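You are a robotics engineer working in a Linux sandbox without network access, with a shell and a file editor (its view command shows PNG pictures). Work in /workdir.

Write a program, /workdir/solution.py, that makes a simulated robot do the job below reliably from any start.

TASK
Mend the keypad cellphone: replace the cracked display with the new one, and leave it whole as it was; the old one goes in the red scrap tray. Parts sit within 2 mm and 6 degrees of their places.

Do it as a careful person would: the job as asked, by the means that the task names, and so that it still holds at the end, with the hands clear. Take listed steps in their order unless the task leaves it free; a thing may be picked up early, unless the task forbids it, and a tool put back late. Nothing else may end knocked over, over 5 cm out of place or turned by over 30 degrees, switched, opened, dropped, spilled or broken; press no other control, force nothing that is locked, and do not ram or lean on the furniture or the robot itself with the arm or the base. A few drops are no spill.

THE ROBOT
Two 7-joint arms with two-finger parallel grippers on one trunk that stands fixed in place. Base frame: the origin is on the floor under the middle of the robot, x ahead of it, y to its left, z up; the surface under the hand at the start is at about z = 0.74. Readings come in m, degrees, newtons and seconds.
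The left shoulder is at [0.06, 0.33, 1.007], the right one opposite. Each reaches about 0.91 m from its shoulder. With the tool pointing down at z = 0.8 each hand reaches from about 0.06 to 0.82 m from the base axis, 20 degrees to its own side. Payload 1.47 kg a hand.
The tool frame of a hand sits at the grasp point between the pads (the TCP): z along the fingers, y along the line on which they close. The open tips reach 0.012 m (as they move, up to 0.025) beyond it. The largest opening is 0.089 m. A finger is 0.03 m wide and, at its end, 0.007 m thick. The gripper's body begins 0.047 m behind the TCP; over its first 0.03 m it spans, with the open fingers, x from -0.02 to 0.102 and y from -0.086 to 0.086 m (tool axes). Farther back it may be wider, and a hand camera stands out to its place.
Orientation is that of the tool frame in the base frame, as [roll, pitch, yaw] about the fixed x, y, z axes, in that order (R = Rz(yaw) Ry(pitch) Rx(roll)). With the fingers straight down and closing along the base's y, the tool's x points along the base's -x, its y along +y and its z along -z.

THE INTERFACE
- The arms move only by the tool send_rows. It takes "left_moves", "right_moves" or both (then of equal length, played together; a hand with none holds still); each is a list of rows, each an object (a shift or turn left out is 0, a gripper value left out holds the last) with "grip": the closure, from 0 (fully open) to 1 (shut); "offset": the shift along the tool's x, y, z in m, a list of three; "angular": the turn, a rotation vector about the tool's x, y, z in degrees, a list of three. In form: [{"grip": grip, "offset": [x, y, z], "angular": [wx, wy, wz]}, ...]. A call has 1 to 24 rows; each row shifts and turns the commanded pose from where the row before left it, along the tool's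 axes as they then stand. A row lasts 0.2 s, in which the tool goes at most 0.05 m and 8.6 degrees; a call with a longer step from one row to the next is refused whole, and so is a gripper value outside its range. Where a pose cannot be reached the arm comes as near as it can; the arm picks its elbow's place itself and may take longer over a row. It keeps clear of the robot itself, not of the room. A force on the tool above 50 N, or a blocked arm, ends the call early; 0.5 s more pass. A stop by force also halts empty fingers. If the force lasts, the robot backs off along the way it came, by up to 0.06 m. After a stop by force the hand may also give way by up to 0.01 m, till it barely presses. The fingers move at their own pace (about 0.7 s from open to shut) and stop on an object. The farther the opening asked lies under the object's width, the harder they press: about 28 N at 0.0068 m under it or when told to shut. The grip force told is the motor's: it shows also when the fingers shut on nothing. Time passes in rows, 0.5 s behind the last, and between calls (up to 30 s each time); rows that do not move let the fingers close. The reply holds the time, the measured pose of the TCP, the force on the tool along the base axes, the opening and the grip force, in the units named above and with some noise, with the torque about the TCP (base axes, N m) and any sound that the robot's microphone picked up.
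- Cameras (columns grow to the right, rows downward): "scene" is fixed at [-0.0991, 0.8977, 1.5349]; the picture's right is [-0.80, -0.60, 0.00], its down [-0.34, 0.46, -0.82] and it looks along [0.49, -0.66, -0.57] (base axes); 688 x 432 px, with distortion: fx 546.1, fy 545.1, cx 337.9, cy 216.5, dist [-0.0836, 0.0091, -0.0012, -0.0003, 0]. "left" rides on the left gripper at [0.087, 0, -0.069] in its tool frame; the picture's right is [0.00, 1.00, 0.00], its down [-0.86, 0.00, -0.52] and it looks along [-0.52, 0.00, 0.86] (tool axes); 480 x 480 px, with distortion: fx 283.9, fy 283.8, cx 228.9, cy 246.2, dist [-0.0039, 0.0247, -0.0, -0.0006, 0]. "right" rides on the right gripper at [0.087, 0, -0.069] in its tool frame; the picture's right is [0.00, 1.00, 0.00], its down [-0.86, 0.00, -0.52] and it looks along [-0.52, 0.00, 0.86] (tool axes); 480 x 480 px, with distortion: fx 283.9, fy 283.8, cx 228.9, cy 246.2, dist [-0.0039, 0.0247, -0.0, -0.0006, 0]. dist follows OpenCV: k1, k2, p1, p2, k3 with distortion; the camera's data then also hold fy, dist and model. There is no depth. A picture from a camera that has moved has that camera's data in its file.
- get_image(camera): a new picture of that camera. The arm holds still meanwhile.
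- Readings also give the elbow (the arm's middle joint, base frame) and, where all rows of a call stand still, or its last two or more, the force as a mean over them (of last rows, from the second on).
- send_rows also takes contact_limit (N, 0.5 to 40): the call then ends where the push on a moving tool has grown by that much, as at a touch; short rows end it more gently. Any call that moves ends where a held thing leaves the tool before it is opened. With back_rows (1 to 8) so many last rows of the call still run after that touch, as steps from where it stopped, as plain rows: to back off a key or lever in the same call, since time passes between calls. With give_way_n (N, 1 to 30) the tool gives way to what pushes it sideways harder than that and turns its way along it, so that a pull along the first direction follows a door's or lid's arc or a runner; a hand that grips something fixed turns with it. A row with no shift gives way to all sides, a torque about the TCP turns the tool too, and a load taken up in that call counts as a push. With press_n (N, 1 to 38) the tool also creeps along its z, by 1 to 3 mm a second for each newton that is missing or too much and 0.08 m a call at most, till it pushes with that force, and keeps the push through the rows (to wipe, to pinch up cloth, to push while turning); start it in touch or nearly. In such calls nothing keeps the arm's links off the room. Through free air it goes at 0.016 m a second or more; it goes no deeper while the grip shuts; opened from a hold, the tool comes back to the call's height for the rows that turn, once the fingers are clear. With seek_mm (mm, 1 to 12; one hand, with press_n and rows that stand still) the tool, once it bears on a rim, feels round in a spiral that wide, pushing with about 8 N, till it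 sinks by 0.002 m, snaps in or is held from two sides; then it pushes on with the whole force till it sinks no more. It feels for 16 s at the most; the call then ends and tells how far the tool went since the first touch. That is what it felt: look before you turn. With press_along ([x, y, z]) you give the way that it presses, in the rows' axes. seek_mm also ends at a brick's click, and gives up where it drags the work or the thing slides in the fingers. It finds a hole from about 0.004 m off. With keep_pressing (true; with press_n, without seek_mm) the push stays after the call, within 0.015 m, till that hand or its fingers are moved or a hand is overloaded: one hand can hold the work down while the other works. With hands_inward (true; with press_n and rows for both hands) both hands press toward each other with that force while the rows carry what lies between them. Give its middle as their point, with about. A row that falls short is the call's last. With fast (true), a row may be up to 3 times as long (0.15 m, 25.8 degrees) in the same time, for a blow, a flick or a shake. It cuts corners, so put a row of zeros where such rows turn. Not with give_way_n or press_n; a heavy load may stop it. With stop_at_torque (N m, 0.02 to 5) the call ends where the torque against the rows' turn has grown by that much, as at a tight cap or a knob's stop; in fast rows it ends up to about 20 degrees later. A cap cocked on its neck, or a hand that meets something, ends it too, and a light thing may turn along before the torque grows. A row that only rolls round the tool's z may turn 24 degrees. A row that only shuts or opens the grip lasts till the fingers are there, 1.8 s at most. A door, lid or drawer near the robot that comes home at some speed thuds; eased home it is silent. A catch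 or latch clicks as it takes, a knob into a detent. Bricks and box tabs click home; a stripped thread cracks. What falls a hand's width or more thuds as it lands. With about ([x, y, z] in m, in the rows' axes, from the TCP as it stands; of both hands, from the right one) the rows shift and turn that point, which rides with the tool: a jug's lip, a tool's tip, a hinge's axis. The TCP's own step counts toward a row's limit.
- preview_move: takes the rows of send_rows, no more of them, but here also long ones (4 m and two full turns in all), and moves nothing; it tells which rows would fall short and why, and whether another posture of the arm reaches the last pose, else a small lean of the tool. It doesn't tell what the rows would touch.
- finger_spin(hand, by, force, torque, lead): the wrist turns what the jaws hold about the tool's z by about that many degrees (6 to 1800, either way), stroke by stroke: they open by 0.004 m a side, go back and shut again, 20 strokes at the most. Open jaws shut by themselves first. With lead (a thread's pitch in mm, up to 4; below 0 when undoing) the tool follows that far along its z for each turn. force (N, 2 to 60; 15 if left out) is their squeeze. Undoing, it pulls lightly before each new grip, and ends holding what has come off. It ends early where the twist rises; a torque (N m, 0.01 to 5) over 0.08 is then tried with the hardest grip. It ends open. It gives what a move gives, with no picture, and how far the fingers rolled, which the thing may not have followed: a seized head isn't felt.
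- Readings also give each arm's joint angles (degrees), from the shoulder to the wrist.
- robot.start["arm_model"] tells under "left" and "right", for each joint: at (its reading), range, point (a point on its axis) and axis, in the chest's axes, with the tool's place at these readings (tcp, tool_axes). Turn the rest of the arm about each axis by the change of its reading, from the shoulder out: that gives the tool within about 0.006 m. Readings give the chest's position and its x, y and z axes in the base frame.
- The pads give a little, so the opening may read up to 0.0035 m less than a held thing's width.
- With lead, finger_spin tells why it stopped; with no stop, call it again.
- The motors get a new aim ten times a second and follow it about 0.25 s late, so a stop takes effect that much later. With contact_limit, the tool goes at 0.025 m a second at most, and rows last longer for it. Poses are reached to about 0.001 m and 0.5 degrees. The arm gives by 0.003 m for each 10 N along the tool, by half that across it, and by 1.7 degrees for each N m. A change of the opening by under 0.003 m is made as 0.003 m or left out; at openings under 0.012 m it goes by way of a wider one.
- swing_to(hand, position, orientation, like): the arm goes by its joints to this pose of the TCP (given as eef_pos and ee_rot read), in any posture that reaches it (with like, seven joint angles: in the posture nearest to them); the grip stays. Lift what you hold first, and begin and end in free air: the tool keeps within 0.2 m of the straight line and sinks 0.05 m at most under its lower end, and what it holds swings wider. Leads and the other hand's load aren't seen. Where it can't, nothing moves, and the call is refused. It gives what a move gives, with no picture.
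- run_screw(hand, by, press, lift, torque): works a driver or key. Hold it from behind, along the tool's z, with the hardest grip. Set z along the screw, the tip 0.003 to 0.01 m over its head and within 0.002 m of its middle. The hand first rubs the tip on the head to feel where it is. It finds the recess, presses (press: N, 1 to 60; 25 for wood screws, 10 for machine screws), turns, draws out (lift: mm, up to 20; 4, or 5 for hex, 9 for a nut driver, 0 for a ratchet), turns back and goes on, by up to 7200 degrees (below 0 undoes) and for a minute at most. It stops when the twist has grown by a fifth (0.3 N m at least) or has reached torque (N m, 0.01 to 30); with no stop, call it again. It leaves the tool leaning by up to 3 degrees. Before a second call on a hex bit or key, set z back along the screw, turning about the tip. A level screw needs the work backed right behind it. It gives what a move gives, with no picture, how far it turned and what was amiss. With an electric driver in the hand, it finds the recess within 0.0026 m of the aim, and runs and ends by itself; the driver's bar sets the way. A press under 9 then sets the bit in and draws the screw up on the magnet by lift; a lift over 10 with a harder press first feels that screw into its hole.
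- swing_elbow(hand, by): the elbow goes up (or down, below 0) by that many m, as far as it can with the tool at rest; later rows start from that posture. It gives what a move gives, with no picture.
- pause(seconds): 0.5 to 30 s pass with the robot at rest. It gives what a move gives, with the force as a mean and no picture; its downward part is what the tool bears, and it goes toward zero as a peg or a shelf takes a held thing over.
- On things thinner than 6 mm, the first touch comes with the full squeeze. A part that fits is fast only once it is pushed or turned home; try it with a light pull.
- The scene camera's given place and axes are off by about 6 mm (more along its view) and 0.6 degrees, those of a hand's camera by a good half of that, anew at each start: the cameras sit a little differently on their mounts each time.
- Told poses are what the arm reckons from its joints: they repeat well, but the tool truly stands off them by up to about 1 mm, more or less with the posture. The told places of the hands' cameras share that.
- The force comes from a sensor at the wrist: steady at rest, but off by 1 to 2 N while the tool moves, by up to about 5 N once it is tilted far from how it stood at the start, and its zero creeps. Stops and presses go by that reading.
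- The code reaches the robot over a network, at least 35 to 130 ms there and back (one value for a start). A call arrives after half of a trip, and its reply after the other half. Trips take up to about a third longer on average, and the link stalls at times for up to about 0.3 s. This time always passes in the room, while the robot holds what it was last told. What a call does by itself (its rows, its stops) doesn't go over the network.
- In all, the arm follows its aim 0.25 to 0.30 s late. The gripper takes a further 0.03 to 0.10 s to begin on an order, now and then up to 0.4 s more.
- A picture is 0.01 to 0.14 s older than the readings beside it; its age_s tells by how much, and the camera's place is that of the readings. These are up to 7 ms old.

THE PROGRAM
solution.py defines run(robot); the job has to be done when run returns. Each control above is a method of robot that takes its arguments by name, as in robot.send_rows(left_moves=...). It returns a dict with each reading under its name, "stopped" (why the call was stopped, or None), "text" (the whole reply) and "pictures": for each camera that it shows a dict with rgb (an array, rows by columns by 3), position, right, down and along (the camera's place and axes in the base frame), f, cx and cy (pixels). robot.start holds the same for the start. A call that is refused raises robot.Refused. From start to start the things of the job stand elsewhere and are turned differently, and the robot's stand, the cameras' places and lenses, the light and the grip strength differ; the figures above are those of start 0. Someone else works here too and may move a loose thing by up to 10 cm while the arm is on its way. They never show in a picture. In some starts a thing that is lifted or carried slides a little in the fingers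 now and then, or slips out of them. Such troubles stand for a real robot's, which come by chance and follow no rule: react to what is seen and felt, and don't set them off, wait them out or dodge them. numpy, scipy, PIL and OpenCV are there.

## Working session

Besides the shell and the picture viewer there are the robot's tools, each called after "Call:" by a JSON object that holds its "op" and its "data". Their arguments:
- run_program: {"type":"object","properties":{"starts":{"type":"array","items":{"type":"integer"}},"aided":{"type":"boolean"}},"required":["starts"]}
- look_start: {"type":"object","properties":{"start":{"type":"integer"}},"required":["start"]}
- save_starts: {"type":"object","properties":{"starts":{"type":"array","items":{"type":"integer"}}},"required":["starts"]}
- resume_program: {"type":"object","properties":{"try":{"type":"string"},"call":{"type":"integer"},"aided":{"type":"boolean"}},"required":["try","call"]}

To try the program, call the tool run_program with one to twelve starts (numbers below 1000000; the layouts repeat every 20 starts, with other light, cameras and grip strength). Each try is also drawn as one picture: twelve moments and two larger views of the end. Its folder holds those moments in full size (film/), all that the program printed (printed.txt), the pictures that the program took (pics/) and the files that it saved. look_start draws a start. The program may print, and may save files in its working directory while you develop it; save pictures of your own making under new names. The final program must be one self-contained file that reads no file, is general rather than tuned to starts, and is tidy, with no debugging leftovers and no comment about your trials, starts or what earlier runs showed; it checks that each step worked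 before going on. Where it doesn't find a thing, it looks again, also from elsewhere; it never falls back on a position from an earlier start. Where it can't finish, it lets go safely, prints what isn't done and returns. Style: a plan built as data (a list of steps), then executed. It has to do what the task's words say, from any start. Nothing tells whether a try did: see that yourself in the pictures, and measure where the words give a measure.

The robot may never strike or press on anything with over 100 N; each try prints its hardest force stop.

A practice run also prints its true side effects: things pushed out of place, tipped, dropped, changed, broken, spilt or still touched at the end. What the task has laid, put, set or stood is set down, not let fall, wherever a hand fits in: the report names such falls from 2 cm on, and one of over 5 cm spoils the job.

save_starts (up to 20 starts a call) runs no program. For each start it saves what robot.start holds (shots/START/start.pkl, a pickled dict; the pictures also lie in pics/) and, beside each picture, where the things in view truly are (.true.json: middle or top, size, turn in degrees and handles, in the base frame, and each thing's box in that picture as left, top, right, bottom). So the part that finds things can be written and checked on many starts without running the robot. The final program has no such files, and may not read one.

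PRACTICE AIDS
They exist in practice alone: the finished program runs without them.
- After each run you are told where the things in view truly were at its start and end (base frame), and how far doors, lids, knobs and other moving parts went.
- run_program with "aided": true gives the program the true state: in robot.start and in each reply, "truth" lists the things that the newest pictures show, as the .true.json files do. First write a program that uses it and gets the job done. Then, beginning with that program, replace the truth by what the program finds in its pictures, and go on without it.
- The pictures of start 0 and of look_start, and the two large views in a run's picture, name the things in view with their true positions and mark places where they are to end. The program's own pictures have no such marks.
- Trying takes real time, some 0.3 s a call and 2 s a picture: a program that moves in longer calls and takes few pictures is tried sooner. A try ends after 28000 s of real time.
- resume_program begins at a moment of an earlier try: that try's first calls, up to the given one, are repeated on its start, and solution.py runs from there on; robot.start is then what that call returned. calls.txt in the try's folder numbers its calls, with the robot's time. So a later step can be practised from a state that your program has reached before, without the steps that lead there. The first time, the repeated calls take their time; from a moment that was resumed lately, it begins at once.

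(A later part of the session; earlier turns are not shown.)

View /workdir/my/final20.png

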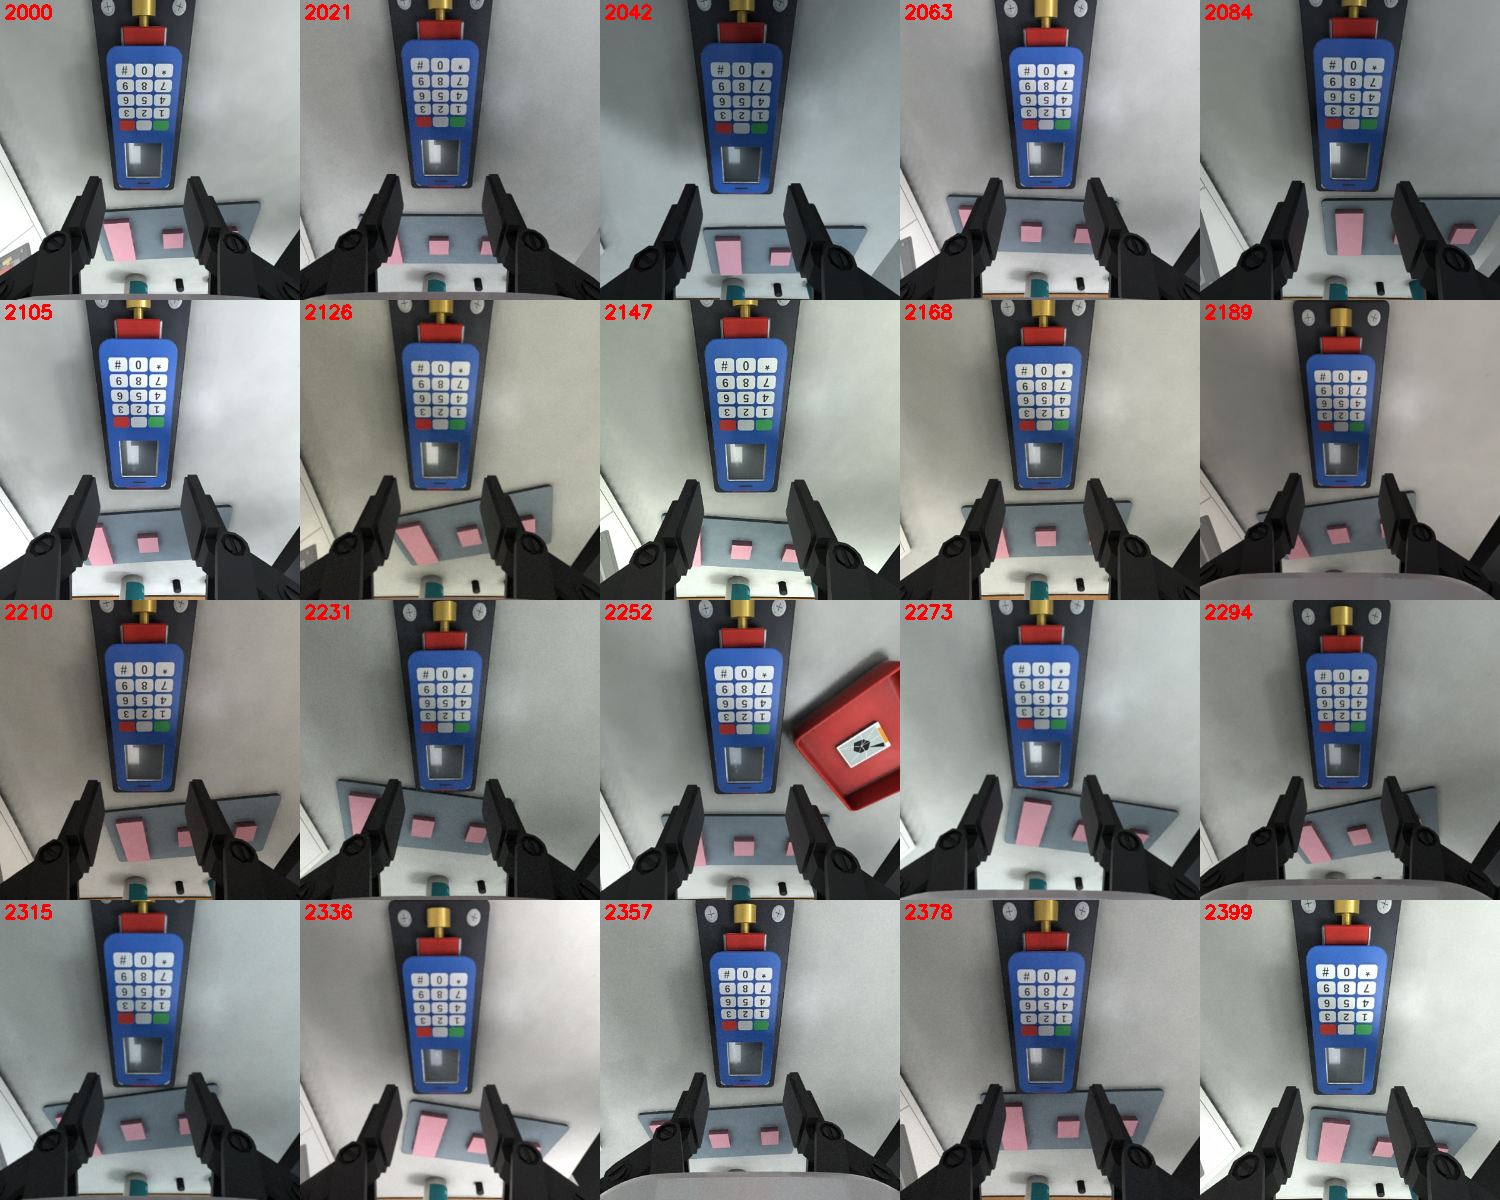

